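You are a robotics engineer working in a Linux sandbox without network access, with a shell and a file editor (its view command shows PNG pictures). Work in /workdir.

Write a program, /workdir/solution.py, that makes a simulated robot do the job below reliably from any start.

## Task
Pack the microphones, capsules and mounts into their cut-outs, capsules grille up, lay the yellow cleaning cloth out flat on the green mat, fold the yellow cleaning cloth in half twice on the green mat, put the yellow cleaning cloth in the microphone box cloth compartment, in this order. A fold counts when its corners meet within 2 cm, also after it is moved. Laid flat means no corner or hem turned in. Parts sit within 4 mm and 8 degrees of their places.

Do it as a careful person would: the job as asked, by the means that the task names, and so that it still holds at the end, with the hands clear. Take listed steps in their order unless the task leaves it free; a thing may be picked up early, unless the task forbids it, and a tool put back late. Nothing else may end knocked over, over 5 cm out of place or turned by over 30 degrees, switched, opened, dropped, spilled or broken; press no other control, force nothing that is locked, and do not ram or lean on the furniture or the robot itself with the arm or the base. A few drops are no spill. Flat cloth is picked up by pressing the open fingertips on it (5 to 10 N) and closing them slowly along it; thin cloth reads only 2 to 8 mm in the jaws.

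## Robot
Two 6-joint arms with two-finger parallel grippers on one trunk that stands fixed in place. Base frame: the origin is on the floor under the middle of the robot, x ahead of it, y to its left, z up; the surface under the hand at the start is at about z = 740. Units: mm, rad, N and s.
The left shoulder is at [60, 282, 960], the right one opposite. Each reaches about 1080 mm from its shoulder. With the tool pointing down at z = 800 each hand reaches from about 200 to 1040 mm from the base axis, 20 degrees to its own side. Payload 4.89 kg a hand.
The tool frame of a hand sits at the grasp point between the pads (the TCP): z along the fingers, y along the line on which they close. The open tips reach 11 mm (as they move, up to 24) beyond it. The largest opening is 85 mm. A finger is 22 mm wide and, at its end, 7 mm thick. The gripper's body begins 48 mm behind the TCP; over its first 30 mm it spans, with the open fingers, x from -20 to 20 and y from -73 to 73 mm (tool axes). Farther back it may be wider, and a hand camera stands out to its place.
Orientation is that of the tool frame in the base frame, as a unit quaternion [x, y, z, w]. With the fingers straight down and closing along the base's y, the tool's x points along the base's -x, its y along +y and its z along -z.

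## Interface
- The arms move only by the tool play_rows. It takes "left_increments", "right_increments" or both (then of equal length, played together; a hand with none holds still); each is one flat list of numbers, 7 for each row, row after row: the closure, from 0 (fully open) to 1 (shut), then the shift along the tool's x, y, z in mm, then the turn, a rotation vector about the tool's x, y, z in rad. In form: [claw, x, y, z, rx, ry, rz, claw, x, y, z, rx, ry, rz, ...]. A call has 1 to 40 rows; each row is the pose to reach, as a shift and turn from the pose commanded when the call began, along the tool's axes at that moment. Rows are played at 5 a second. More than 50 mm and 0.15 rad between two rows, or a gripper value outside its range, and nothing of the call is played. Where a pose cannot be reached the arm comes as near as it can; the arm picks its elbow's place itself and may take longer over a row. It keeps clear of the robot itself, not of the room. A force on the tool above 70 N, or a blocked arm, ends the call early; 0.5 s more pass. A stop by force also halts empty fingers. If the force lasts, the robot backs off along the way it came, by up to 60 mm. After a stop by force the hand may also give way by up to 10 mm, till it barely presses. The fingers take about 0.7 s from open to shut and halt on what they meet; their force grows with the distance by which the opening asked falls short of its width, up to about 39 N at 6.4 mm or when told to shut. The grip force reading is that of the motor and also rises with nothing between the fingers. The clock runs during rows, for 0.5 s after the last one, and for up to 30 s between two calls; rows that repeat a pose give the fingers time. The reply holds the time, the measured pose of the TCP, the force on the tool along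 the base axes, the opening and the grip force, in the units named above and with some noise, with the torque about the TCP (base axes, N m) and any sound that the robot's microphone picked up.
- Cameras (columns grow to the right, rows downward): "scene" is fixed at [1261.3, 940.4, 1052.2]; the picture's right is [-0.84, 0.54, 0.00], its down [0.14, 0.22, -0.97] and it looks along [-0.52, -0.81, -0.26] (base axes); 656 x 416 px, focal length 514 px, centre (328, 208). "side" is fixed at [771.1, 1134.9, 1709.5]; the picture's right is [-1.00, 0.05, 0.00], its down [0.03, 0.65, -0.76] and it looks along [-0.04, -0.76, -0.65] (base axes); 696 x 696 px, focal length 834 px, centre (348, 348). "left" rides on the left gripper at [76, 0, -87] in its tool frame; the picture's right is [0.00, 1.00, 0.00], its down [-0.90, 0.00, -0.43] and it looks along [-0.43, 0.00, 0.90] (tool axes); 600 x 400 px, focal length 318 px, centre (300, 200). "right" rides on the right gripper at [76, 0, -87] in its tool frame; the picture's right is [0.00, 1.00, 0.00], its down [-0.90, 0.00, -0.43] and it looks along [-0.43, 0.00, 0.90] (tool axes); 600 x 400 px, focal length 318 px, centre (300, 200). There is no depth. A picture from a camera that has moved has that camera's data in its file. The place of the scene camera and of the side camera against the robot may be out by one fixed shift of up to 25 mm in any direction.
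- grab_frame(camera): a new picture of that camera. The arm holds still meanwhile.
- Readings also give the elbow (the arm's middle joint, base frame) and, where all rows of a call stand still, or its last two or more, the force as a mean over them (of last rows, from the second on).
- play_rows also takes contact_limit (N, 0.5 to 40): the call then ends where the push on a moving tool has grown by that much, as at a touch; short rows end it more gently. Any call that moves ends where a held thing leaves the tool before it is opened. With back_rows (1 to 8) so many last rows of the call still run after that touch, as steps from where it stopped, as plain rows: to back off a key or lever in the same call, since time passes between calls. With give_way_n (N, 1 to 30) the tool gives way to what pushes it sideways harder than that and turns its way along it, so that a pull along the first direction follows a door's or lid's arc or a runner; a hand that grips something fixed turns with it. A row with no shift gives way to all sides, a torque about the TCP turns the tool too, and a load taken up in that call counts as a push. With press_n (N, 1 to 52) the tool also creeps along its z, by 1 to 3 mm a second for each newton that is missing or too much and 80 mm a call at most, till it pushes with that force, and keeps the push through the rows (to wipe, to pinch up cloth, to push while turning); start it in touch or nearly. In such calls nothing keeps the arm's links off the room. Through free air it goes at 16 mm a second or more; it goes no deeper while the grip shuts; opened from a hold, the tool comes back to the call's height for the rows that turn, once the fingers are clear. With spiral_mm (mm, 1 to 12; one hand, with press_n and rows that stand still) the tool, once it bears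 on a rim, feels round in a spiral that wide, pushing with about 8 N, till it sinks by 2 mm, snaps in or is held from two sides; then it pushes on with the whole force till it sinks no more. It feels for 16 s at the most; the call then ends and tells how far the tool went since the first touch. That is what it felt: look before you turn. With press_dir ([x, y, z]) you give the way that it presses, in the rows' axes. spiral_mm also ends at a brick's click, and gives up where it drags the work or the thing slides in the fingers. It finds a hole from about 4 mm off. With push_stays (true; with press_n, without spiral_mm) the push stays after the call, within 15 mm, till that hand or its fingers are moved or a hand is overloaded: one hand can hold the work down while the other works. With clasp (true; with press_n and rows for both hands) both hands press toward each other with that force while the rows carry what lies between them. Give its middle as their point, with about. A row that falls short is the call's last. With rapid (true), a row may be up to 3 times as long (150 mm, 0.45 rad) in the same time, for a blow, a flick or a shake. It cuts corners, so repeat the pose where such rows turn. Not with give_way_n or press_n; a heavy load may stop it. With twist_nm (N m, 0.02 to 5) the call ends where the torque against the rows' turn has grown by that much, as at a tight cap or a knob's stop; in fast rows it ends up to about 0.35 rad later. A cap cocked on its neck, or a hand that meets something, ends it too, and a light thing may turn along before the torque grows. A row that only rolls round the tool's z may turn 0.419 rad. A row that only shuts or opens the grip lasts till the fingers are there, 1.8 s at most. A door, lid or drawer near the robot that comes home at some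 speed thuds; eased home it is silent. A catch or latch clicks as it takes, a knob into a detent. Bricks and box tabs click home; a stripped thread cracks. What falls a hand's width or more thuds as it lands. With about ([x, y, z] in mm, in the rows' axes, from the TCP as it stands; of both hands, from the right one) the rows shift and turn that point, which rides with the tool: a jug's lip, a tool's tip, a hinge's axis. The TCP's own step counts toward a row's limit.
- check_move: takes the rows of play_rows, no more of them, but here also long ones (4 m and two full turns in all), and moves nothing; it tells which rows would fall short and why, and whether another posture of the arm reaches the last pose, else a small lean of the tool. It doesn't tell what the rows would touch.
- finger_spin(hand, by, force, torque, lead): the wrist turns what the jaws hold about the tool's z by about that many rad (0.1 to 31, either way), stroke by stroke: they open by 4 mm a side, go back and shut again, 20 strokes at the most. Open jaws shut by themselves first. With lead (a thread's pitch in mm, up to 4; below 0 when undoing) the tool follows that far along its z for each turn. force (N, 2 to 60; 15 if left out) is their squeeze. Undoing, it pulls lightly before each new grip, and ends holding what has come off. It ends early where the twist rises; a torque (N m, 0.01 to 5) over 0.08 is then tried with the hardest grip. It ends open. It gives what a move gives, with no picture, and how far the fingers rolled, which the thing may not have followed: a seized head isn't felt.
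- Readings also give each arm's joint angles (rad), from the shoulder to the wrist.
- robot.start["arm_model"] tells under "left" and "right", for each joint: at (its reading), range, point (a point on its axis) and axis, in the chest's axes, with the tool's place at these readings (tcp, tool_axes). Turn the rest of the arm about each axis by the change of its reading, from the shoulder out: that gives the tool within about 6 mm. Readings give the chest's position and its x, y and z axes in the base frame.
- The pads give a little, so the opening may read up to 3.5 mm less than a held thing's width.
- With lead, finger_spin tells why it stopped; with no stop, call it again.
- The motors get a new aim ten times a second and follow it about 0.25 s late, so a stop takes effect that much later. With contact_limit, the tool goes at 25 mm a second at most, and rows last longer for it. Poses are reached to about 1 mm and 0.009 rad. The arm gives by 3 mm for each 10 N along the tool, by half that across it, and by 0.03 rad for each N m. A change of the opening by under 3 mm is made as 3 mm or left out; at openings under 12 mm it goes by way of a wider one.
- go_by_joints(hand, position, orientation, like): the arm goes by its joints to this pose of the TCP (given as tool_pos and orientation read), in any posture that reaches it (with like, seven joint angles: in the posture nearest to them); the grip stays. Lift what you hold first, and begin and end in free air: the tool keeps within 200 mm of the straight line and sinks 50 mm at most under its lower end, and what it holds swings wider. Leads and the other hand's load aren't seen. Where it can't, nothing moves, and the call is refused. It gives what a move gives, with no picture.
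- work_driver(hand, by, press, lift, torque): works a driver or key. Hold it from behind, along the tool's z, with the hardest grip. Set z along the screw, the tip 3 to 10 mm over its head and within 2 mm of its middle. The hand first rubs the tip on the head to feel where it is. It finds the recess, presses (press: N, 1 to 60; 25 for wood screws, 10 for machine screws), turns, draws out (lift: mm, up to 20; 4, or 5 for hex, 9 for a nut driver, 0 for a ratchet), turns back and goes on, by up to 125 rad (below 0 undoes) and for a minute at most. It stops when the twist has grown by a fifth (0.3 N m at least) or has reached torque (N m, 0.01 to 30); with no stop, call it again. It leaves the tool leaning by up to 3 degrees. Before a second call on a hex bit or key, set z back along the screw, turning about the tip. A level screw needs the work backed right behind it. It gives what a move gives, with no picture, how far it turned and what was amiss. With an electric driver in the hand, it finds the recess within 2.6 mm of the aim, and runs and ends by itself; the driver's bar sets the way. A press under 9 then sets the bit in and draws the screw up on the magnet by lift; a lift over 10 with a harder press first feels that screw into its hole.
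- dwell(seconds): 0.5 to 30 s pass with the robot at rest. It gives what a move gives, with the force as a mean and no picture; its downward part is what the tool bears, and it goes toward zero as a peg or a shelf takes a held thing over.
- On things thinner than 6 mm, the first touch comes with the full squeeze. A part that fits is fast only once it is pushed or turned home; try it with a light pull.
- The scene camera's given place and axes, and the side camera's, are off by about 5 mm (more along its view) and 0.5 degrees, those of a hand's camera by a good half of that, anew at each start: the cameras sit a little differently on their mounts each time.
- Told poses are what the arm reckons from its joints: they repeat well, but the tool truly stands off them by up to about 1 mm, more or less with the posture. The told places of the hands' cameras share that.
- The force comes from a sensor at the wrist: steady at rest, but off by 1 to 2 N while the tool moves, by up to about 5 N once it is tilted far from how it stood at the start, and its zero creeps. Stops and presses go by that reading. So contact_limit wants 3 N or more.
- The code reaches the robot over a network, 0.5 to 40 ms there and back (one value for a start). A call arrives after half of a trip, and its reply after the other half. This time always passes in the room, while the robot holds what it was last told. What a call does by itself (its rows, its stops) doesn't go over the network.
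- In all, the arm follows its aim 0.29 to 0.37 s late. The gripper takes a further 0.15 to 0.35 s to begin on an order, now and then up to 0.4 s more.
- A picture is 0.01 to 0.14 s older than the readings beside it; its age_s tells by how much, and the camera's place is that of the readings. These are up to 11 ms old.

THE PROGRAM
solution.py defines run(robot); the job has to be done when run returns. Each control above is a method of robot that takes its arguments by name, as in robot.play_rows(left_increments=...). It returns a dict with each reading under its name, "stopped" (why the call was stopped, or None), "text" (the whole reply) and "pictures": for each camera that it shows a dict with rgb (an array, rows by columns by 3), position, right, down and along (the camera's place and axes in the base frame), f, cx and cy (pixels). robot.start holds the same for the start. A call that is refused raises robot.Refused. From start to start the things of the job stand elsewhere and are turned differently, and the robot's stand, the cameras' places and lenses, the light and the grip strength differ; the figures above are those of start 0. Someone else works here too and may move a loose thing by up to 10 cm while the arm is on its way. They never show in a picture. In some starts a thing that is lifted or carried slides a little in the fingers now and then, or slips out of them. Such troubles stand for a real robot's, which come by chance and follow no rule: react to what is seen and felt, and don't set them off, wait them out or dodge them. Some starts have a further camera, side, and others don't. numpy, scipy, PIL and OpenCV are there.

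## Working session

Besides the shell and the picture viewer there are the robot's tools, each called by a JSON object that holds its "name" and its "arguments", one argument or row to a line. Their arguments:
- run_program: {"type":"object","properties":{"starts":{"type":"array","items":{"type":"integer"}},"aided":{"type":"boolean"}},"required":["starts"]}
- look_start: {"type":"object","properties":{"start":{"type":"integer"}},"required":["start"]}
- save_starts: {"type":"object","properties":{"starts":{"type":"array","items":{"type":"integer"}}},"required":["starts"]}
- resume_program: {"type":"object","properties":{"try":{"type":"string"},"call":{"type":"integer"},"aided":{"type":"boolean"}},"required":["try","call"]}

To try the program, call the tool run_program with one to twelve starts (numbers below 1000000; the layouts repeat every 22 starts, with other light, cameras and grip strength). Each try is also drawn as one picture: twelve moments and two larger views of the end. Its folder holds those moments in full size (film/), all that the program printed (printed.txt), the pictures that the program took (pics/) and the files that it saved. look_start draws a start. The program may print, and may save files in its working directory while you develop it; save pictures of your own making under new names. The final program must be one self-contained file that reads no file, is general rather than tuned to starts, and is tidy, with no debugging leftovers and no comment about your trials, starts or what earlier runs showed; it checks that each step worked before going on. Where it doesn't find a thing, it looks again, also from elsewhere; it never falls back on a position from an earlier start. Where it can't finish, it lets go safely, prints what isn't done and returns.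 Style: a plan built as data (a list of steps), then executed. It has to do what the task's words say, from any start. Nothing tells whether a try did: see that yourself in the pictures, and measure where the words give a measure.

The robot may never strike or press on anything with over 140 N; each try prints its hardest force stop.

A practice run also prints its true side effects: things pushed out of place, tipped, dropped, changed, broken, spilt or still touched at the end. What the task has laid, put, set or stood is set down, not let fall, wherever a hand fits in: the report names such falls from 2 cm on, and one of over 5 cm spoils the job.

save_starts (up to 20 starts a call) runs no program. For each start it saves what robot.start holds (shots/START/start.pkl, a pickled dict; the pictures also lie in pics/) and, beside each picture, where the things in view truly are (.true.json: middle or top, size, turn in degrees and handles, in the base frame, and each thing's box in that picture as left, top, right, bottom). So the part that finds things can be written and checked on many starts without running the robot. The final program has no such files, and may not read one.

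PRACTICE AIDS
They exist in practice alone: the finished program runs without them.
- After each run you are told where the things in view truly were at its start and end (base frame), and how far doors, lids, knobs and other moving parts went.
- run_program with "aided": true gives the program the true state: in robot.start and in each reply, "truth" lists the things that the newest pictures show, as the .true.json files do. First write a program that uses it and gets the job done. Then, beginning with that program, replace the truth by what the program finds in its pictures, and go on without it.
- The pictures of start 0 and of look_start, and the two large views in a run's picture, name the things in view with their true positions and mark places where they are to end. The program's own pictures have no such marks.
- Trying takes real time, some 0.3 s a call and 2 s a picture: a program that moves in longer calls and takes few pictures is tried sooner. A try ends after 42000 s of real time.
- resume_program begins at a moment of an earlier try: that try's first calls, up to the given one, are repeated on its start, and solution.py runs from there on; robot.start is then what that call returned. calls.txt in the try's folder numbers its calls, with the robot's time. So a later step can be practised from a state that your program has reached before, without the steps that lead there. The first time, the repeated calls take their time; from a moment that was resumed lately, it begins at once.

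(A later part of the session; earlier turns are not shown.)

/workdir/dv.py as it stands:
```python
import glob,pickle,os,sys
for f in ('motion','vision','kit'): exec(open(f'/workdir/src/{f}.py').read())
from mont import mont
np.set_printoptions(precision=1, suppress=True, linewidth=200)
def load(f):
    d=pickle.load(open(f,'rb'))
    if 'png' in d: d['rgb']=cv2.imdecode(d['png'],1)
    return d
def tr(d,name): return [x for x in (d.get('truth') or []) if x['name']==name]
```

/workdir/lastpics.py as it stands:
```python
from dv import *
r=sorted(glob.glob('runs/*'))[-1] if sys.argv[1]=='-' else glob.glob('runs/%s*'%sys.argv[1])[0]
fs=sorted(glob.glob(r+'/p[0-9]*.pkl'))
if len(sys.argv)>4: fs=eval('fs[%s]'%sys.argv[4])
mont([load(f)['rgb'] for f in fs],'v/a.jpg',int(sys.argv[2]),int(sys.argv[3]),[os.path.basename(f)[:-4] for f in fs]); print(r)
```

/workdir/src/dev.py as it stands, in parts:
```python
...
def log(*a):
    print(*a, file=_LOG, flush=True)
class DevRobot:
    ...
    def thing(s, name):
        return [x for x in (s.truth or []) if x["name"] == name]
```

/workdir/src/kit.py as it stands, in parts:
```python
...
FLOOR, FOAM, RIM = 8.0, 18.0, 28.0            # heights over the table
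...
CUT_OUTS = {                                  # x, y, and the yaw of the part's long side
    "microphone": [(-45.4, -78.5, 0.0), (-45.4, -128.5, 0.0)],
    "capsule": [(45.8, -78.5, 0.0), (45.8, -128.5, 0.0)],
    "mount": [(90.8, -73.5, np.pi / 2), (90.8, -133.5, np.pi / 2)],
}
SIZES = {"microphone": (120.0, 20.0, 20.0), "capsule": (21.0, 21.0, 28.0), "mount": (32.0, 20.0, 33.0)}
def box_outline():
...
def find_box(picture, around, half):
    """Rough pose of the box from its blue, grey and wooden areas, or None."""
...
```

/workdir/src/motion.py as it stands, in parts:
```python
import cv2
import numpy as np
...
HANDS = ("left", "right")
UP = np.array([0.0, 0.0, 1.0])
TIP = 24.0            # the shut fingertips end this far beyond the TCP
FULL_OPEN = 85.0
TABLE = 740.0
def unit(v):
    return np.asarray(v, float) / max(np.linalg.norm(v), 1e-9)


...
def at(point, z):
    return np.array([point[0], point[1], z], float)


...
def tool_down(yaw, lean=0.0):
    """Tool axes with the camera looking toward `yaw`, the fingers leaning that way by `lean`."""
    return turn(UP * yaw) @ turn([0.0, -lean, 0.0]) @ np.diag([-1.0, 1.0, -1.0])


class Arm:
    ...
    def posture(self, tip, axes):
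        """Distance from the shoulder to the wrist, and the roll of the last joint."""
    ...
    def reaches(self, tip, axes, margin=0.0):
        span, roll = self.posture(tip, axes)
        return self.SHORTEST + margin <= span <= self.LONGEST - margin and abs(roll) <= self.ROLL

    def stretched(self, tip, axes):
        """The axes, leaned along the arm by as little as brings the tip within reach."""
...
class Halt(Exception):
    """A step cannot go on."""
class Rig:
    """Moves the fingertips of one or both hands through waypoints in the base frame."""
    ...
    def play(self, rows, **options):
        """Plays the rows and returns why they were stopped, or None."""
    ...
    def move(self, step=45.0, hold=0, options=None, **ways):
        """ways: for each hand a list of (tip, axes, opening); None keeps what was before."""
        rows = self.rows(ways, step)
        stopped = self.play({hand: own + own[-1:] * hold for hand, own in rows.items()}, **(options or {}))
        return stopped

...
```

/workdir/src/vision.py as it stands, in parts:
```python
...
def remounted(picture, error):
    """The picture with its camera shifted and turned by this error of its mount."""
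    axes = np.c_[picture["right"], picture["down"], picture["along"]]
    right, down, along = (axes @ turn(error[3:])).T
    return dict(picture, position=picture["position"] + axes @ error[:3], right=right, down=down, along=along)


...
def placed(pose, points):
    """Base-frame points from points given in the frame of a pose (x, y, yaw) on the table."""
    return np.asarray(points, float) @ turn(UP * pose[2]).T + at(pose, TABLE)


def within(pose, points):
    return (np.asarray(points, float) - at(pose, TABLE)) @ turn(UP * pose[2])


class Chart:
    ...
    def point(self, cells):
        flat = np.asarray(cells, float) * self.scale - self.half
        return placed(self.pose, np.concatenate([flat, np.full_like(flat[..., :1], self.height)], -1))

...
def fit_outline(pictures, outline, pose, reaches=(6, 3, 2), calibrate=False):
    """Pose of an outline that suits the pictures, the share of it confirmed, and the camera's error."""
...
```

```bash
cd /workdir && cat > src/job.py <<'E'


# ---------------------------------------------------------------- the job

Part = namedtuple("Part", "kind pose level")
GRIP_HEIGHT = {"microphone": 8.0, "capsule": 13.0, "mount": 13.0}     # fingertips over the part's underside


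def clearance(points, pose, half):
    """Distance of the points from a rectangle, negative inside."""
    excess = abs(within(pose, points)[..., :2]) - half
    return np.linalg.norm(np.maximum(excess, 0), axis=-1) + np.minimum(excess.max(-1), 0)


class Job:
    def __init__(self, robot):
        self.rig = Rig(robot)
        self.arms = self.rig.arms
        self.errors = {}
        self.box = None
        self.outline = box_outline()

    # ------------------------------------------------------------ looking

    def rest_pose(self, hand):
        arm = self.arms[hand]
        return at(arm.base + [340.0, -0.1 * arm.base[1], 0.0], TABLE + 300), tool_down(0.0), FULL_OPEN

    def go(self, hand, tip, axes, opening=FULL_OPEN):
        """Through free air to this pose, while the other hand goes to rest."""
        ways = {}
        for name, arm in self.arms.items():
            goal = (tip, axes, opening) if name == hand else self.rest_pose(name)
            if name != hand and np.linalg.norm(goal[0] - arm.tip) < 10:
                continue
            over = min(max(goal[0][2], arm.tip[2]), TABLE + 110)
            ways[name] = [(at(arm.tip, max(over, arm.tip[2])),), goal]
        self.must(self.rig.move(**ways))

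    def must(self, stopped):
        if stopped:
            raise Halt(stopped)

    def picture(self, hand):
        picture = dict(self.rig.picture(hand), opening=self.arms[hand].opening)
        return remounted(picture, self.errors.get(hand, np.zeros(6)))

    def look(self, hand, target, height, yaw=None):
        """A picture from so high over the table, with the target in the middle of the free view."""
        arm = self.arms[hand]
        axes = tool_down(arm.bearing(at(target, 0)) if yaw is None else yaw, -0.1)
        for _ in range(4):
            ray = axes @ unit([-0.215, 0.0, 1.0])
            tip = at(target, TABLE) + ray * height / ray[2] - axes @ [76.0, 0.0, -87.0 - TIP]
            axes = arm.stretched(tip, axes)
        self.go(hand, tip, axes)
        return self.picture(hand)

    def scan(self):
        """Pictures of the table from high up near the robot, one after the other."""
        for hand, yaw, lean in [("left", -0.4, 0.15), ("right", 0.3, 0.15), ("left", 0.4, 0.15),
                                ("right", -0.4, 0.15), ("left", -1.2, -0.2), ("left", 1.2, -0.2)]:
            self.go(hand, at(self.arms[hand].base * [1, 0.55, 1] + [440.0, 0, 0], TABLE + 430), tool_down(yaw, lean))
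            yield self.picture(hand)

    def nearer_hand(self, point):
        return min(HANDS, key=lambda hand: np.linalg.norm((point[:2] - self.arms[hand].base[:2])) - 120 * (hand == "left"))

    def locate_box(self):
        for picture in self.scan():
            rough = find_box(picture, [650, 0], 600)
            if rough is None:
                continue
            near = self.look(self.nearer_hand(rough), rough, 400)
            rough = find_box(near, rough, 150)
            if rough is not None:
                self.box, share, _ = fit_outline([near], self.outline, rough, (8, 4, 2))
                log("box", self.box, share)
                if share > 0.6:
                    return near
        raise Halt("the box is not to be seen")

    def calibrate(self, hand):
        """Finds how the hand's camera truly sits, from views of the box with the hand turned."""
        target = placed(self.box, [0, -70, 0])
        bearing = self.arms[hand].bearing(target)
        pictures = [self.look(hand, target, height, bearing + yaw) for height, yaw in [(260, -1.5), (200, 0), (260, 1.5)]]
        self.box, share, self.errors[hand] = fit_outline(pictures, self.outline, self.box, (10, 5, 3, 2), True)
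        log("calib", hand, self.box[:2], np.degrees(self.box[2]), share, self.errors[hand][:3], np.degrees(self.errors[hand][3:]).round(2).tolist())

    # ------------------------------------------------------------ packing

    def plan_grasp(self, part, goal):
        """Hand, tool yaw at the part, tool yaw at the goal, and lean."""
        if part.kind == "capsule":
            yaws = np.radians(np.arange(0, 360, 15))
            pairs = [(yaw, yaw + more) for yaw in yaws for more in (0.0, 0.5, -0.5, 1.0, -1.0)]
        else:
            pairs = [(part.pose[2] + first, goal[2] + second) for first in (0, np.pi) for second in (0, np.pi)]
        best, least = None, np.inf
        for hand, arm in self.arms.items():
            tips = at(part.pose, TABLE + 16), at(goal, TABLE + 16)
            for yaws in pairs:
                for lean in sorted(np.arange(-0.5, 0.51, 0.05), key=abs):
                    if all(arm.reaches(tip + UP * rise, tool_down(yaw, lean), 6.0)
                           for tip, yaw in zip(tips, yaws) for rise in (0, 60)):
                        rolls = [arm.posture(tip, tool_down(yaw, lean))[1] for tip, yaw in zip(tips, yaws)]
                        cost = (6 * abs(lean) + 0.5 * abs(rolls[1] - rolls[0]) + 0.1 * np.abs(rolls).sum()
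                                + 0.8 * (hand not in self.errors) + 0.1 * (hand == "right"))
                        if cost < least:
                            best, least = (hand, *yaws, lean), cost
                        break
        if best is None:
            raise Halt(f"the {part.kind} is out of reach")
        return best
E
cat > exp7.py <<'E'

NAMES={'microphone':'pencil microphone','capsule':'microphone capsule','mount':'swivel mount'}
def tparts(robot,kind):
    return [Part(kind,np.r_[t['centre'][:2],np.radians(t['yaw']+90)],FLOOR) for t in robot.thing(NAMES[kind])]
def main(robot):
    job=Job(robot); rig=job.rig
    job.locate_box(); log('truth',robot.thing('microphone box')[0])
    P={k:tparts(robot,k) for k in NAMES}
    for kind in ('microphone','mount','capsule'):
        for k,part in enumerate(P[kind]):
            x,y,a=CUT_OUTS[kind][1-k]
            G=lambda: np.r_[placed(job.box,[x,y,0])[:2],job.box[2]+a]
            hand,y0,y1,lean=job.plan_grasp(part,G()); arm=job.arms[hand]
            if hand not in job.errors: job.calibrate(hand)
            log(kind,hand,np.degrees([y0,y1,lean]))
            A0,A1=tool_down(y0,lean),tool_down(y1,lean); g=GRIP_HEIGHT[kind]+11*abs(np.sin(lean))
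            job.go(hand,at(part.pose,TABLE+80),A0); job.picture(hand)
            part=min(tparts(robot,kind),key=lambda q:np.linalg.norm(q.pose[:2]-part.pose[:2]))
            t=at(part.pose,TABLE+FLOOR+g); w=SIZES[kind][1]
            rig.move(**{hand:[(at(t,TABLE+60),A0,w+14),(at(t,TABLE+48),)]},step=7)
            rig.move(**{hand:[(t,)]},options={'contact_limit':6})
            rig.move(**{hand:[(None,None,0)]})
            job.picture(hand)
            z=TABLE+48+g
            rig.move(**{hand:[(at(t,z),),(at(G(),z),A1)]},step=25)
            p=job.picture(hand)
            b,sh,_=fit_outline([p],job.outline,job.box,(5,3,2)); log('refit',b[:2]-job.box[:2],np.degrees(b[2]-job.box[2]),sh)
            t=at(G(),TABLE+FLOOR+g)
            rig.move(**{hand:[(t+UP*16,)]},step=20)
            s=rig.move(**{hand:[(t+UP*max(0,11-GRIP_HEIGHT[kind])-UP*(GRIP_HEIGHT[kind]>11),)]},step=3,options={'contact_limit':4})
            short=arm.tip[2]-t[2]; log('short',short)
            if short>5:
                rig.play({hand:[(arm.tip,arm.axes,0)]*3},press_n=8,spiral_mm=3); log(rig.reply['text'][:500]); log('short',arm.tip[2]-t[2],'moved',arm.tip-t)
            rig.move(**{hand:[(None,None,w+9)]})
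            rig.move(**{hand:[(at(arm.tip,TABLE+50),),(at(arm.tip,TABLE+80),None,85)]},step=15)
            job.picture(hand)
            log('placed',[(t['centre'],t['yaw'],t['tilt']) for t in robot.thing(NAMES[kind])],G())
    job.look('left',placed(job.box,[0,-40,0]),300)
def run(robot):
    try: main(DevRobot(robot))
    except Exception:
        import traceback; log(traceback.format_exc()); print('EXC')
E
sed -i 's/^import cv2$/from collections import namedtuple\n\nimport cv2/' src/motion.py
cat > mk.sh <<'E'
#!/bin/sh
cd /workdir; cat src/motion.py src/vision.py src/kit.py $(ls src/cloth.py 2>/dev/null) src/job.py src/dev.py "$@" > solution.py
E
chmod +x mk.sh; ./mk.sh exp7.py; python3 fake.py 0; tail -5 /tmp/f/log.txt
```

```text
ok 89.60000000000004
  #87 t=88.5 n=4 l [np.float64(520.8592715407594), np.float64(-5.183256079209656), np.float64(843.9999999999999)] F[0.0, 0.0, 0.0] o85.0 g0.0
  #88 pic p029 left [[1016, 436, 741], [1052, 541, 742], [1080, 676, 742], [947, 553, 742]] 0.31 797.0
placed [([644.0, 61.0, 762.0], 131.0, 0), ([688.0, 99.0, 762.0], 131.0, 0)] [520.9  -5.2   5.4]
  #89 t=89.6 n=3 l [np.float64(546.645992419307), np.float64(33.97839260883592), np.float64(945.8472979556527)] F[0.0, 0.0, 0.0] o85.0 g0.0
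  #90 pic p030 left [[1016, 436, 741], [1052, 541, 742], [1080, 676, 742], [947, 553, 742]] 0.31 797.0
```

{"name": "run_program", "arguments": {
  "starts": [0,10,14,15,20,7],
  "aided": true
}}

```text
start 0: the program ran to its end; ended at 124 s after 93 calls; force stops 0; side effects: none; picture: runs/010_start0/film.png
truly, at the start (base frame, mm): microphone box middle [550.0, 83.0, 754.0], turned -49.0 degrees; pencil microphone middle [579.0, 141.0, 758.0], turned 45.0 degrees; microphone capsule middle [644.0, 61.0, 762.0], turned 131.0 degrees; swivel mount middle [520.0, 130.0, 764.0], turned 37.0 degrees; pencil microphone middle [625.0, 171.0, 758.0], turned 38.0 degrees; microphone capsule middle [688.0, 99.0, 762.0], turned 131.0 degrees; swivel mount middle [575.0, 65.0, 764.0], turned 44.0 degrees; yellow cleaning cloth middle [1033.0, 566.0, 756.0], its own corners [[1016.0, 436.0, 741.0], [1052.0, 541.0, 742.0], [1080.0, 676.0, 742.0], [947.0, 553.0, 742.0]], 31% lying open; green mat top [845.0, 279.0, 740.0], turned -135.0 degrees; microphone box cloth compartment top [598.0, 124.0, 748.0], turned -49.0 degrees; blue jack lead middle [543.0, -260.0, 743.0]; red jack lead middle [592.0, -210.0, 743.0]; blue jack plug middle [637.0, -329.0, 747.0], turned -135.0 degrees; blue jack plug middle [612.0, -354.0, 747.0], turned -135.0 degrees; red jack plug middle [661.0, -305.0, 747.0], turned -135.0 degrees; red jack plug middle [687.0, -279.0, 747.0], turned -135.0 degrees
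truly, at the end (base frame, mm): microphone box middle [550.0, 83.0, 754.0], turned -49.0 degrees; pencil microphone middle [424.0, 35.0, 759.0], turned 40.0 degrees; microphone capsule middle [482.0, -36.0, 762.0], turned 101.0 degrees; swivel mount middle [507.0, -73.0, 764.0], turned -51.0 degrees; pencil microphone middle [461.0, 65.0, 759.0], turned 41.0 degrees; microphone capsule middle [520.0, -4.0, 762.0], turned 132.0 degrees; swivel mount middle [554.0, -34.0, 764.0], turned -50.0 degrees; yellow cleaning cloth middle [1033.0, 566.0, 756.0], its own corners [[1016.0, 436.0, 741.0], [1052.0, 541.0, 742.0], [1080.0, 676.0, 742.0], [947.0, 553.0, 742.0]], 31% lying open; green mat top [845.0, 279.0, 740.0], turned -135.0 degrees; microphone box cloth compartment top [598.0, 123.0, 748.0], turned -49.0 degrees; red jack lead middle [592.0, -210.0, 743.0]; blue jack lead middle [543.0, -260.0, 743.0]; blue jack plug middle [612.0, -354.0, 747.0], turned -135.0 degrees; red jack plug middle [687.0, -279.0, 747.0], turned -135.0 degrees; blue jack plug middle [637.0, -329.0, 747.0], turned -135.0 degrees; red jack plug middle [661.0, -305.0, 747.0], turned -135.0 degrees

start 10: the program ran to its end; ended at 187 s after 95 calls; force stops 0; side effects: none; picture: runs/010_start10/film.png
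truly, at the start (base frame, mm): microphone box middle [796.0, 66.0, 754.0], turned 7.0 degrees; pencil microphone middle [763.0, 122.0, 758.0], turned 101.0 degrees; microphone capsule middle [866.0, 133.0, 762.0], turned -173.0 degrees; swivel mount middle [740.0, 67.0, 764.0], turned 93.0 degrees; pencil microphone middle [763.0, 177.0, 758.0], turned 94.0 degrees; microphone capsule middle [858.0, 190.0, 762.0], turned -173.0 degrees; swivel mount middle [824.0, 77.0, 764.0], turned 100.0 degrees; yellow cleaning cloth middle [1066.0, 599.0, 758.0], its own corners [[1055.0, 483.0, 741.0], [1073.0, 584.0, 741.0], [1068.0, 744.0, 741.0], [998.0, 539.0, 741.0]], 28% lying open; green mat top [880.0, 314.0, 740.0], turned -135.0 degrees; microphone box cloth compartment top [788.0, 128.0, 748.0], turned 7.0 degrees; red jack plug middle [696.0, -270.0, 747.0], turned -135.0 degrees; red jack plug middle [722.0, -244.0, 747.0], turned -135.0 degrees; blue jack plug middle [672.0, -294.0, 747.0], turned -135.0 degrees; blue jack plug middle [647.0, -319.0, 747.0], turned -135.0 degrees; red jack lead middle [628.0, -175.0, 743.0]; blue jack lead middle [578.0, -225.0, 743.0]
truly, at the end (base frame, mm): microphone box middle [794.0, 61.0, 754.0], turned 8.0 degrees; pencil microphone middle [766.0, -72.0, 758.0], turned 99.0 degrees; microphone capsule middle [862.0, -54.0, 772.0], turned -173.0 degrees; swivel mount middle [904.0, -53.0, 774.0], turned 11.0 degrees; pencil microphone middle [759.0, -22.0, 758.0], turned 98.0 degrees; microphone capsule middle [850.0, -12.0, 764.0], turned -178.0 degrees; swivel mount middle [894.0, 1.0, 769.0], turned 8.0 degrees; yellow cleaning cloth middle [1066.0, 599.0, 758.0], its own corners [[1055.0, 483.0, 741.0], [1073.0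, 584.0, 741.0], [1068.0, 744.0, 741.0], [998.0, 539.0, 741.0]], 28% lying open; green mat top [880.0, 314.0, 740.0], turned -135.0 degrees; microphone box cloth compartment top [785.0, 124.0, 748.0], turned 8.0 degrees; red jack lead middle [628.0, -175.0, 743.0]; red jack plug middle [722.0, -244.0, 747.0], turned -135.0 degrees; red jack plug middle [696.0, -270.0, 747.0], turned -135.0 degrees; blue jack plug middle [672.0, -294.0, 747.0], turned -135.0 degrees; blue jack lead middle [578.0, -225.0, 743.0]; blue jack plug middle [647.0, -319.0, 747.0], turned -135.0 degrees

start 14: the program ran to its end; ended at 141 s after 92 calls; force stops 0; side effects: none; picture: runs/010_start14/film.png
truly, at the start (base frame, mm): microphone box middle [689.0, 93.0, 754.0], turned 164.0 degrees; pencil microphone middle [697.0, 29.0, 758.0], turned -102.0 degrees; microphone capsule middle [599.0, 58.0, 762.0], turned -16.0 degrees; swivel mount middle [740.0, 71.0, 764.0], turned -110.0 degrees; pencil microphone middle [676.0, -22.0, 758.0], turned -109.0 degrees; microphone capsule middle [583.0, 2.0, 762.0], turned -16.0 degrees; swivel mount middle [658.0, 94.0, 764.0], turned -103.0 degrees; yellow cleaning cloth middle [1041.0, 549.0, 761.0], its own corners [[1015.0, 438.0, 741.0], [1036.0, 535.0, 741.0], [1056.0, 679.0, 742.0], [1008.0, 466.0, 779.0]], 20% lying open; green mat top [845.0, 279.0, 740.0], turned -135.0 degrees; microphone box cloth compartment top [672.0, 33.0, 748.0], turned 164.0 degrees; blue jack lead middle [543.0, -260.0, 743.0]; red jack lead middle [592.0, -211.0, 743.0]; blue jack plug middle [637.0, -329.0, 747.0], turned -135.0 degrees; red jack plug middle [661.0, -305.0, 747.0], turned -135.0 degrees; blue jack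 plug middle [612.0, -354.0, 747.0], turned -135.0 degrees; red jack plug middle [687.0, -279.0, 747.0], turned -135.0 degrees
truly, at the end (base frame, mm): microphone box middle [687.0, 91.0, 754.0], turned 165.0 degrees; pencil microphone middle [765.0, 203.0, 759.0], turned -105.0 degrees; microphone capsule middle [681.0, 227.0, 765.0], turned 8.0 degrees; swivel mount middle [635.0, 243.0, 764.0], turned -16.0 degrees; pencil microphone middle [752.0, 156.0, 759.0], turned -105.0 degrees; microphone capsule middle [663.0, 179.0, 762.0], turned 14.0 degrees; swivel mount middle [619.0, 186.0, 764.0], turned -15.0 degrees; yellow cleaning cloth middle [1041.0, 549.0, 761.0], its own corners [[1015.0, 438.0, 741.0], [1036.0, 535.0, 741.0], [1056.0, 679.0, 742.0], [1008.0, 466.0, 779.0]], 20% lying open; green mat top [845.0, 279.0, 740.0], turned -135.0 degrees; microphone box cloth compartment top [671.0, 31.0, 748.0], turned 165.0 degrees; blue jack lead middle [543.0, -260.0, 743.0]; blue jack plug middle [612.0, -354.0, 747.0], turned -135.0 degrees; blue jack plug middle [637.0, -329.0, 747.0], turned -135.0 degrees; red jack lead middle [592.0, -211.0, 743.0]; red jack plug middle [661.0, -305.0, 747.0], turned -135.0 degrees; red jack plug middle [687.0, -279.0, 747.0], turned -135.0 degrees

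start 15: the program ran to its end; ended at 155 s after 93 calls; force stops 0; side effects: none; picture: runs/010_start15/film.png
truly, at the start (base frame, mm): microphone box middle [493.0, -83.0, 754.0], turned 63.0 degrees; pencil microphone middle [428.0, -78.0, 758.0], turned 157.0 degrees; microphone capsule middle [478.0, 13.0, 762.0], turned -117.0 degrees; swivel mount middle [461.0, -128.0, 764.0], turned 149.0 degrees; pencil microphone middle [383.0, -46.0, 758.0], turned 150.0 degrees; microphone capsule middle [426.0, 40.0, 762.0], turned -117.0 degrees; swivel mount middle [500.0, -53.0, 764.0], turned 156.0 degrees; yellow cleaning cloth middle [385.0, 493.0, 759.0], its own corners [[451.0, 400.0, 741.0], [401.0, 479.0, 740.0], [359.0, 604.0, 744.0], [359.0, 414.0, 743.0]], 26% lying open; green mat top [400.0, 195.0, 740.0], turned -90.0 degrees; microphone box cloth compartment top [437.0, -54.0, 748.0], turned 63.0 degrees; red jack lead middle [568.0, -330.0, 743.0]; red jack plug middle [683.0, -312.0, 747.0], turned -90.0 degrees; red jack plug middle [683.0, -348.0, 747.0], turned -90.0 degrees; blue jack lead middle [568.0, -400.0, 743.0]; blue jack plug middle [683.0, -382.0, 747.0], turned -90.0 degrees; blue jack plug middle [683.0, -418.0, 747.0], turned -90.0 degrees
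truly, at the end (base frame, mm): microphone box middle [488.0, -81.0, 754.0], turned 63.0 degrees; pencil microphone middle [580.0, -179.0, 759.0], turned -27.0 degrees; microphone capsule middle [626.0, -101.0, 765.0], turned -106.0 degrees; swivel mount middle [648.0, -62.0, 764.0], turned -117.0 degrees; pencil microphone middle [538.0, -158.0, 759.0], turned 153.0 degrees; microphone capsule middle [578.0, -75.0, 764.0], turned -113.0 degrees; swivel mount middle [595.0, -35.0, 764.0], turned -117.0 degrees; yellow cleaning cloth middle [385.0, 493.0, 759.0], its own corners [[451.0, 400.0, 741.0], [401.0, 479.0, 740.0], [359.0, 604.0, 744.0], [359.0, 414.0, 743.0]], 26% lying open; green mat top [400.0, 195.0, 740.0], turned -90.0 degrees; microphone box cloth compartment top [432.0, -52.0, 748.0], turned 63.0 degrees; red jack lead middle [568.0, -330.0, 743.0]; red jack plug middle [683.0, -312.0, 747.0], turned -90.0 degrees; red jack plug middle [683.0, -348.0, 747.0], turned -90.0 degrees; blue jack lead middle [568.0, -400.0, 743.0]; blue jack plug middle [683.0, -382.0, 747.0], turned -90.0 degrees; blue jack plug middle [683.0, -418.0, 747.0], turned -90.0 degrees

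start 20: the program ran to its end; ended at 149 s after 95 calls; force stops 0; side effects: none; picture: runs/010_start20/film.png
truly, at the start (base frame, mm): microphone box middle [693.0, -89.0, 754.0], turned 36.0 degrees; pencil microphone middle [637.0, -56.0, 758.0], turned 130.0 degrees; microphone capsule middle [721.0, 4.0, 762.0], turned -144.0 degrees; swivel mount middle [644.0, -116.0, 764.0], turned 122.0 degrees; pencil microphone middle [610.0, -7.0, 758.0], turned 123.0 degrees; microphone capsule middle [687.0, 50.0, 762.0], turned -144.0 degrees; swivel mount middle [712.0, -65.0, 764.0], turned 129.0 degrees; yellow cleaning cloth middle [1010.0, 423.0, 759.0], its own corners [[996.0, 308.0, 741.0], [1008.0, 403.0, 741.0], [1040.0, 543.0, 742.0], [948.0, 371.0, 741.0]], 25% lying open; green mat top [845.0, 208.0, 740.0], turned -135.0 degrees; microphone box cloth compartment top [655.0, -39.0, 748.0], turned 36.0 degrees; blue jack lead middle [543.0, -331.0, 743.0]; red jack lead middle [592.0, -281.0, 743.0]; blue jack plug middle [612.0, -425.0, 747.0], turned -135.0 degrees; blue jack plug middle [637.0, -400.0, 747.0], turned -135.0 degrees; red jack plug middle [661.0, -376.0, 747.0], turned -135.0 degrees; red jack plug middle [686.0, -350.0, 747.0], turned -135.0 degrees
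truly, at the end (base frame, mm): microphone box middle [695.0, -89.0, 754.0], turned 36.0 degrees; pencil microphone middle [733.0, -220.0, 759.0], turned 126.0 degrees; microphone capsule middle [807.0, -167.0, 762.0], turned -145.0 degrees; swivel mount middle [848.0, -144.0, 764.0], turned 36.0 degrees; pencil microphone middle [704.0, -180.0, 759.0], turned 126.0 degrees; microphone capsule middle [778.0, -126.0, 762.0], turned -172.0 degrees; swivel mount middle [812.0, -96.0, 764.0], turned 36.0 degrees; yellow cleaning cloth middle [1010.0, 423.0, 759.0], its own corners [[996.0, 308.0, 741.0], [1008.0, 403.0, 741.0], [1040.0, 543.0, 742.0], [948.0, 371.0, 741.0]], 25% lying open; green mat top [845.0, 208.0, 740.0], turned -135.0 degrees; microphone box cloth compartment top [659.0, -38.0, 748.0], turned 36.0 degrees; red jack lead middle [592.0, -281.0, 743.0]; red jack plug middle [686.0, -350.0, 747.0], turned -135.0 degrees; red jack plug middle [661.0, -376.0, 747.0], turned -135.0 degrees; blue jack lead middle [543.0, -331.0, 743.0]; blue jack plug middle [637.0, -400.0, 747.0], turned -135.0 degrees; blue jack plug middle [612.0, -425.0, 747.0], turned -135.0 degrees

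start 7: the program ran to its end; ended at 140 s after 92 calls; force stops 0; side effects: none; picture: runs/010_start7/film.png
truly, at the start (base frame, mm): microphone box middle [682.0, 124.0, 754.0], turned 166.0 degrees; pencil microphone middle [692.0, 59.0, 758.0], turned -100.0 degrees; microphone capsule middle [593.0, 86.0, 762.0], turned -14.0 degrees; swivel mount middle [734.0, 103.0, 764.0], turned -108.0 degrees; pencil microphone middle [672.0, 8.0, 758.0], turned -107.0 degrees; microphone capsule middle [579.0, 30.0, 762.0], turned -14.0 degrees; swivel mount middle [651.0, 123.0, 764.0], turned -101.0 degrees; yellow cleaning cloth middle [990.0, 506.0, 758.0], its own corners [[968.0, 396.0, 741.0], [997.0, 490.0, 741.0], [990.0, 632.0, 741.0], [924.0, 453.0, 743.0]], 28% lying open; green mat top [845.0, 279.0, 740.0], turned -135.0 degrees; microphone box cloth compartment top [667.0, 62.0, 748.0], turned 166.0 degrees; blue jack plug middle [637.0, -329.0, 747.0], turned -135.0 degrees; red jack plug middle [661.0, -305.0, 747.0], turned -135.0 degrees; blue jack plug middle [612.0, -354.0, 747.0], turned -135.0 degrees; red jack plug middle [687.0, -279.0, 747.0], turned -135.0 degrees; blue jack lead middle [543.0, -260.0, 743.0]; red jack lead middle [592.0, -211.0, 743.0]
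truly, at the end (base frame, mm): microphone box middle [683.0, 122.0, 754.0], turned 166.0 degrees; pencil microphone middle [758.0, 236.0, 759.0], turned -104.0 degrees; microphone capsule middle [671.0, 258.0, 764.0], turned 14.0 degrees; swivel mount middle [626.0, 273.0, 764.0], turned -14.0 degrees; pencil microphone middle [746.0, 186.0, 759.0], turned 76.0 degrees; microphone capsule middle [658.0, 209.0, 762.0], turned 14.0 degrees; swivel mount middle [612.0, 215.0, 764.0], turned -14.0 degrees; yellow cleaning cloth middle [990.0, 506.0, 758.0], its own corners [[968.0, 396.0, 741.0], [997.0, 490.0, 741.0], [990.0, 632.0, 741.0], [924.0, 453.0, 743.0]], 28% lying open; green mat top [845.0, 279.0, 740.0], turned -135.0 degrees; microphone box cloth compartment top [667.0, 61.0, 748.0], turned 166.0 degrees; blue jack lead middle [543.0, -260.0, 743.0]; blue jack plug middle [612.0, -354.0, 747.0], turned -135.0 degrees; blue jack plug middle [637.0, -329.0, 747.0], turned -135.0 degrees; red jack lead middle [592.0, -211.0, 743.0]; red jack plug middle [661.0, -305.0, 747.0], turned -135.0 degrees; red jack plug middle [687.0, -279.0, 747.0], turned -135.0 degrees
```

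```bash
cd /workdir && grep -h -E "^(box|calib|short|refit)" runs/010_start{0,10,14,15,20,7}/log.txt | awk '/^box/{printf "\n"} /^(box|calib)/{print; next} /^short/{printf "s%.1f ", $2} /^refit/{sub(/refit/,""); $NF=sprintf("%.2f",$NF); $(NF-1)=sprintf("%.1f",$(NF-1)); printf "|%s ", $0}' ; echo; sed -n '/^mount/,/^placed/p' runs/010_start14/log.txt | grep -v pic | head -16 | cut -c1-420; sed -n '/^capsule/,/^placed/p' runs/010_start14/log.txt | grep -v pic | head -16 | cut -c1-420
```

```text
box [549.7  81.    5.4] 0.9620853080568721
calib left [551.2  81.2] 309.47172996122015 0.9166666666666666 [-1.5  0.7  0.9] [0.07, -0.04, 1.14]
|[-0.2 -2.2] -0.1 0.79 s3.0 |[-1.1 -2.2] -0.2 0.61 s3.0 |[2. 0.3] -0.0 0.75 s11.9 s2.1 |[0.8 0.9] 0.1 0.91 s11.9 s1.9 |[ 1.1 -1.1] 0.1 0.55 s9.6 s-0.3 |[ 0.8 -0.6] -0.2 0.51 s-1.0 
box [794.9  67.5   0.1] 0.8425925925925926
calib left [793.8  66.6] 9.308033240919675 0.9327272727272727 [0.2 1.5 5.7] [-0.06, 0.51, -1.88]
|[-0. 0.3] -0.0 0.13 s9.3 s0.8 |[-1.7 -0.2] 0.1 0.62 s9.6 s0.7 |[0.4 1.9] -1.6 0.21 s10.0 s10.1 |[-2.1 0.7] 0.7 0.27 s6.0 s5.4 |[-0.2 -1.4] 0.3 0.17 s4.8 |[-0.9 -3.7] -0.6 0.25 s10.9 s10.8 
box [692.1  91.3   2.9] 0.6210045662100456
calib left [688.7  92.3] 164.47974301283352 0.9347408829174664 [ 0.9 -0.5 -9.8] [-0.02, -0.5, -0.02]
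|[0.2 0.1] 0.0 0.84 s3.0 |[0.3 0.2] 0.1 0.64 s3.0 |[-0.3 0.2] -0.0 0.79 s1.8 |[-0.2 0.4] -0.2 0.78 s1.8 |[0. 0.1] -0.2 0.74 s10.2 s7.1 |[-0.7 -1.2] 0.6 0.60 s7.3 s-2.7 
box [492.9 -83.    1.1] 0.9577464788732394
calib left [491.8 -83.6] 63.05004866586932 0.9362934362934363 [-2.  -1.1  1.1] [-0.02, 0.25, -0.17]
|[-0.5 -0.4] -0.1 0.78 s3.0 |[0.3 0.8] -0.4 0.60 s3.0 |[ 0.6 -0.7] -0.0 0.79 s1.7 |[ 0.9 -0.4] 0.0 0.87 s11.7 s1.8 |[ 0.5 -0.3] 0.0 0.70 s9.8 s1.3 |[-1.8 0.4] 0.1 0.42 s7.1 s5.3 
box [691.1 -90.8   0.6] 0.9764150943396226
calib right [692.5 -88.8] 36.39408375947477 0.9085820895522388 [-3.3 -2.   4. ] [-0.09, -0.1, 0.08]
|[0.3 0. ] -0.2 0.75 s3.0 |[ 0.4 -0. ] -0.2 0.56 s8.7 s2.1 |[-0.2 0.5] -0.1 0.85 s11.3 s1.9 |[2.4 0.8] -0.8 0.85 s5.7 s-2.8 |[2.7 0.3] -0.8 0.61 s10.2 s0.0 |[2.7 0.8] -1.1 0.41 s9.8 s-0.3 
box [687.4 124.7   2.9] 0.909952606635071
calib left [682.4 123.6] 166.52119088884467 0.9375 [-3.2 -3.2  0.4] [0.17, 0.14, -0.24]
|[ 0.4 -0.3] -0.0 0.84 s3.0 |[-0.1 0. ] -0.2 0.61 s3.0 |[0.2 0.6] -0.0 0.86 s1.6 |[-0.3 0.2] -0.1 0.81 s1.7 |[0.8 0.3] -0.0 0.71 s9.7 s8.8 |[ 1. -0.5] -0.1 0.66 s7.2 s-2.9 
mount left [-20.  434.5  -0. ]
  #37 t=50.1 n=3 l [739.7, 71.3, 844.1] F[0.0, -0.4, -0.1] o85.2 g0.0
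  #39 t=51.9 n=5 l [739.7, 70.9, 811.8] F[0.1, -0.8, 0.3] o34.1 g0.1
  #40 t=53.6 n=1 l [739.8, 71.1, 784.9] F[-0.1, -0.1, 0.6] o34.1 g0.0
  #41 t=55.2 n=1 l [739.9, 70.9, 786.8] F[-0.3, -0.5, 4.1] o12.1 g37.7
  #43 t=58.7 n=14 l [636.7, 245.4, 825.1] F[0.6, -0.4, -0.1] o12.1 g38.3
refit [-0.3  0.2] -0.013639973103896901 0.7894736842105263
  #45 t=59.9 n=2 l [636.8, 245.5, 800.7] F[-0.2, -0.3, -0.1] o12.1 g37.8
  #46 t=62.0 n=6 l [637.0, 245.4, 786.8] F[0.1, -0.5, 1.0] o12.1 g38.0 stopped in row 6 (left hand): the force on the tool changed by as much as was asked; the commanded pose now lies on the row's line, as far along as th
short 1.7999999999999545
  #47 t=63.3 n=1 l [637.0, 245.4, 786.7] F[-0.2, -0.3, 0.5] o28.8 g0.0
  #48 t=65.5 n=4 l [636.7, 245.3, 843.7] F[0.0, -0.4, -0.7] o85.2 g0.0
placed [([637.0, 245.0, 764.0], -16.0, 0), ([658.0, 94.0, 764.0], -103.0, 0)] [637.  245.3   4.4]
mount left [-13.  434.5  -0. ]
  #50 t=68.7 n=12 l [658.3, 94.4, 843.8] F[0.1, -0.3, 0.4] o85.2 g0.0
  #52 t=70.5 n=5 l [658.8, 93.9, 812.0] F[0.5, -0.4, 0.4] o34.1 g0.0
capsule left [330.  358.6  -0. ]
  #63 t=87.7 n=14 l [599.3, 57.7, 844.2] F[0.1, -0.7, 0.3] o85.2 g0.0
  #65 t=89.4 n=5 l [599.3, 57.5, 811.9] F[0.2, 0.1, 0.2] o35.6 g0.1
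  #66 t=91.2 n=1 l [599.3, 57.5, 785.5] F[0.3, -0.6, 1.0] o35.6 g0.1
  #67 t=92.8 n=1 l [599.2, 57.5, 785.5] F[0.2, -0.4, 0.3] o20.5 g37.6
  #69 t=95.5 n=10 l [678.9, 228.6, 824.7] F[0.0, -0.8, 0.1] o20.5 g38.0
refit [0.  0.1] -0.20226935788639683 0.7441860465116279
  #71 t=96.7 n=2 l [678.5, 228.4, 801.0] F[0.5, -0.2, 0.3] o20.5 g37.4
  #72 t=98.0 n=6 l [678.4, 228.5, 795.2] F[0.2, -0.8, 1.1] o20.5 g38.7 stopped in row 4 (left hand): the force on the tool changed by as much as was asked; the commanded pose now lies on the row's line, as far along as th
short 10.200239974802685
  #73 t=115.4 n=3 l [679.2, 227.7, 792.1] F[0.7, -0.2, 9.4] o20.5 g37.8
time: 115.4
left_tool_pos: [679.2, 227.7, 792.1]
left_orientation: [0.014, 1.0, 0.001, 0.0]
left_force: [0.7, -0.2, 9.4]
left_mean force: [0.79, -0.55, 7.65]
```

```bash
cd /workdir && python3 lastpics.py 010_start14 4 400 '5:29'
```

```text
runs/010_start14
```

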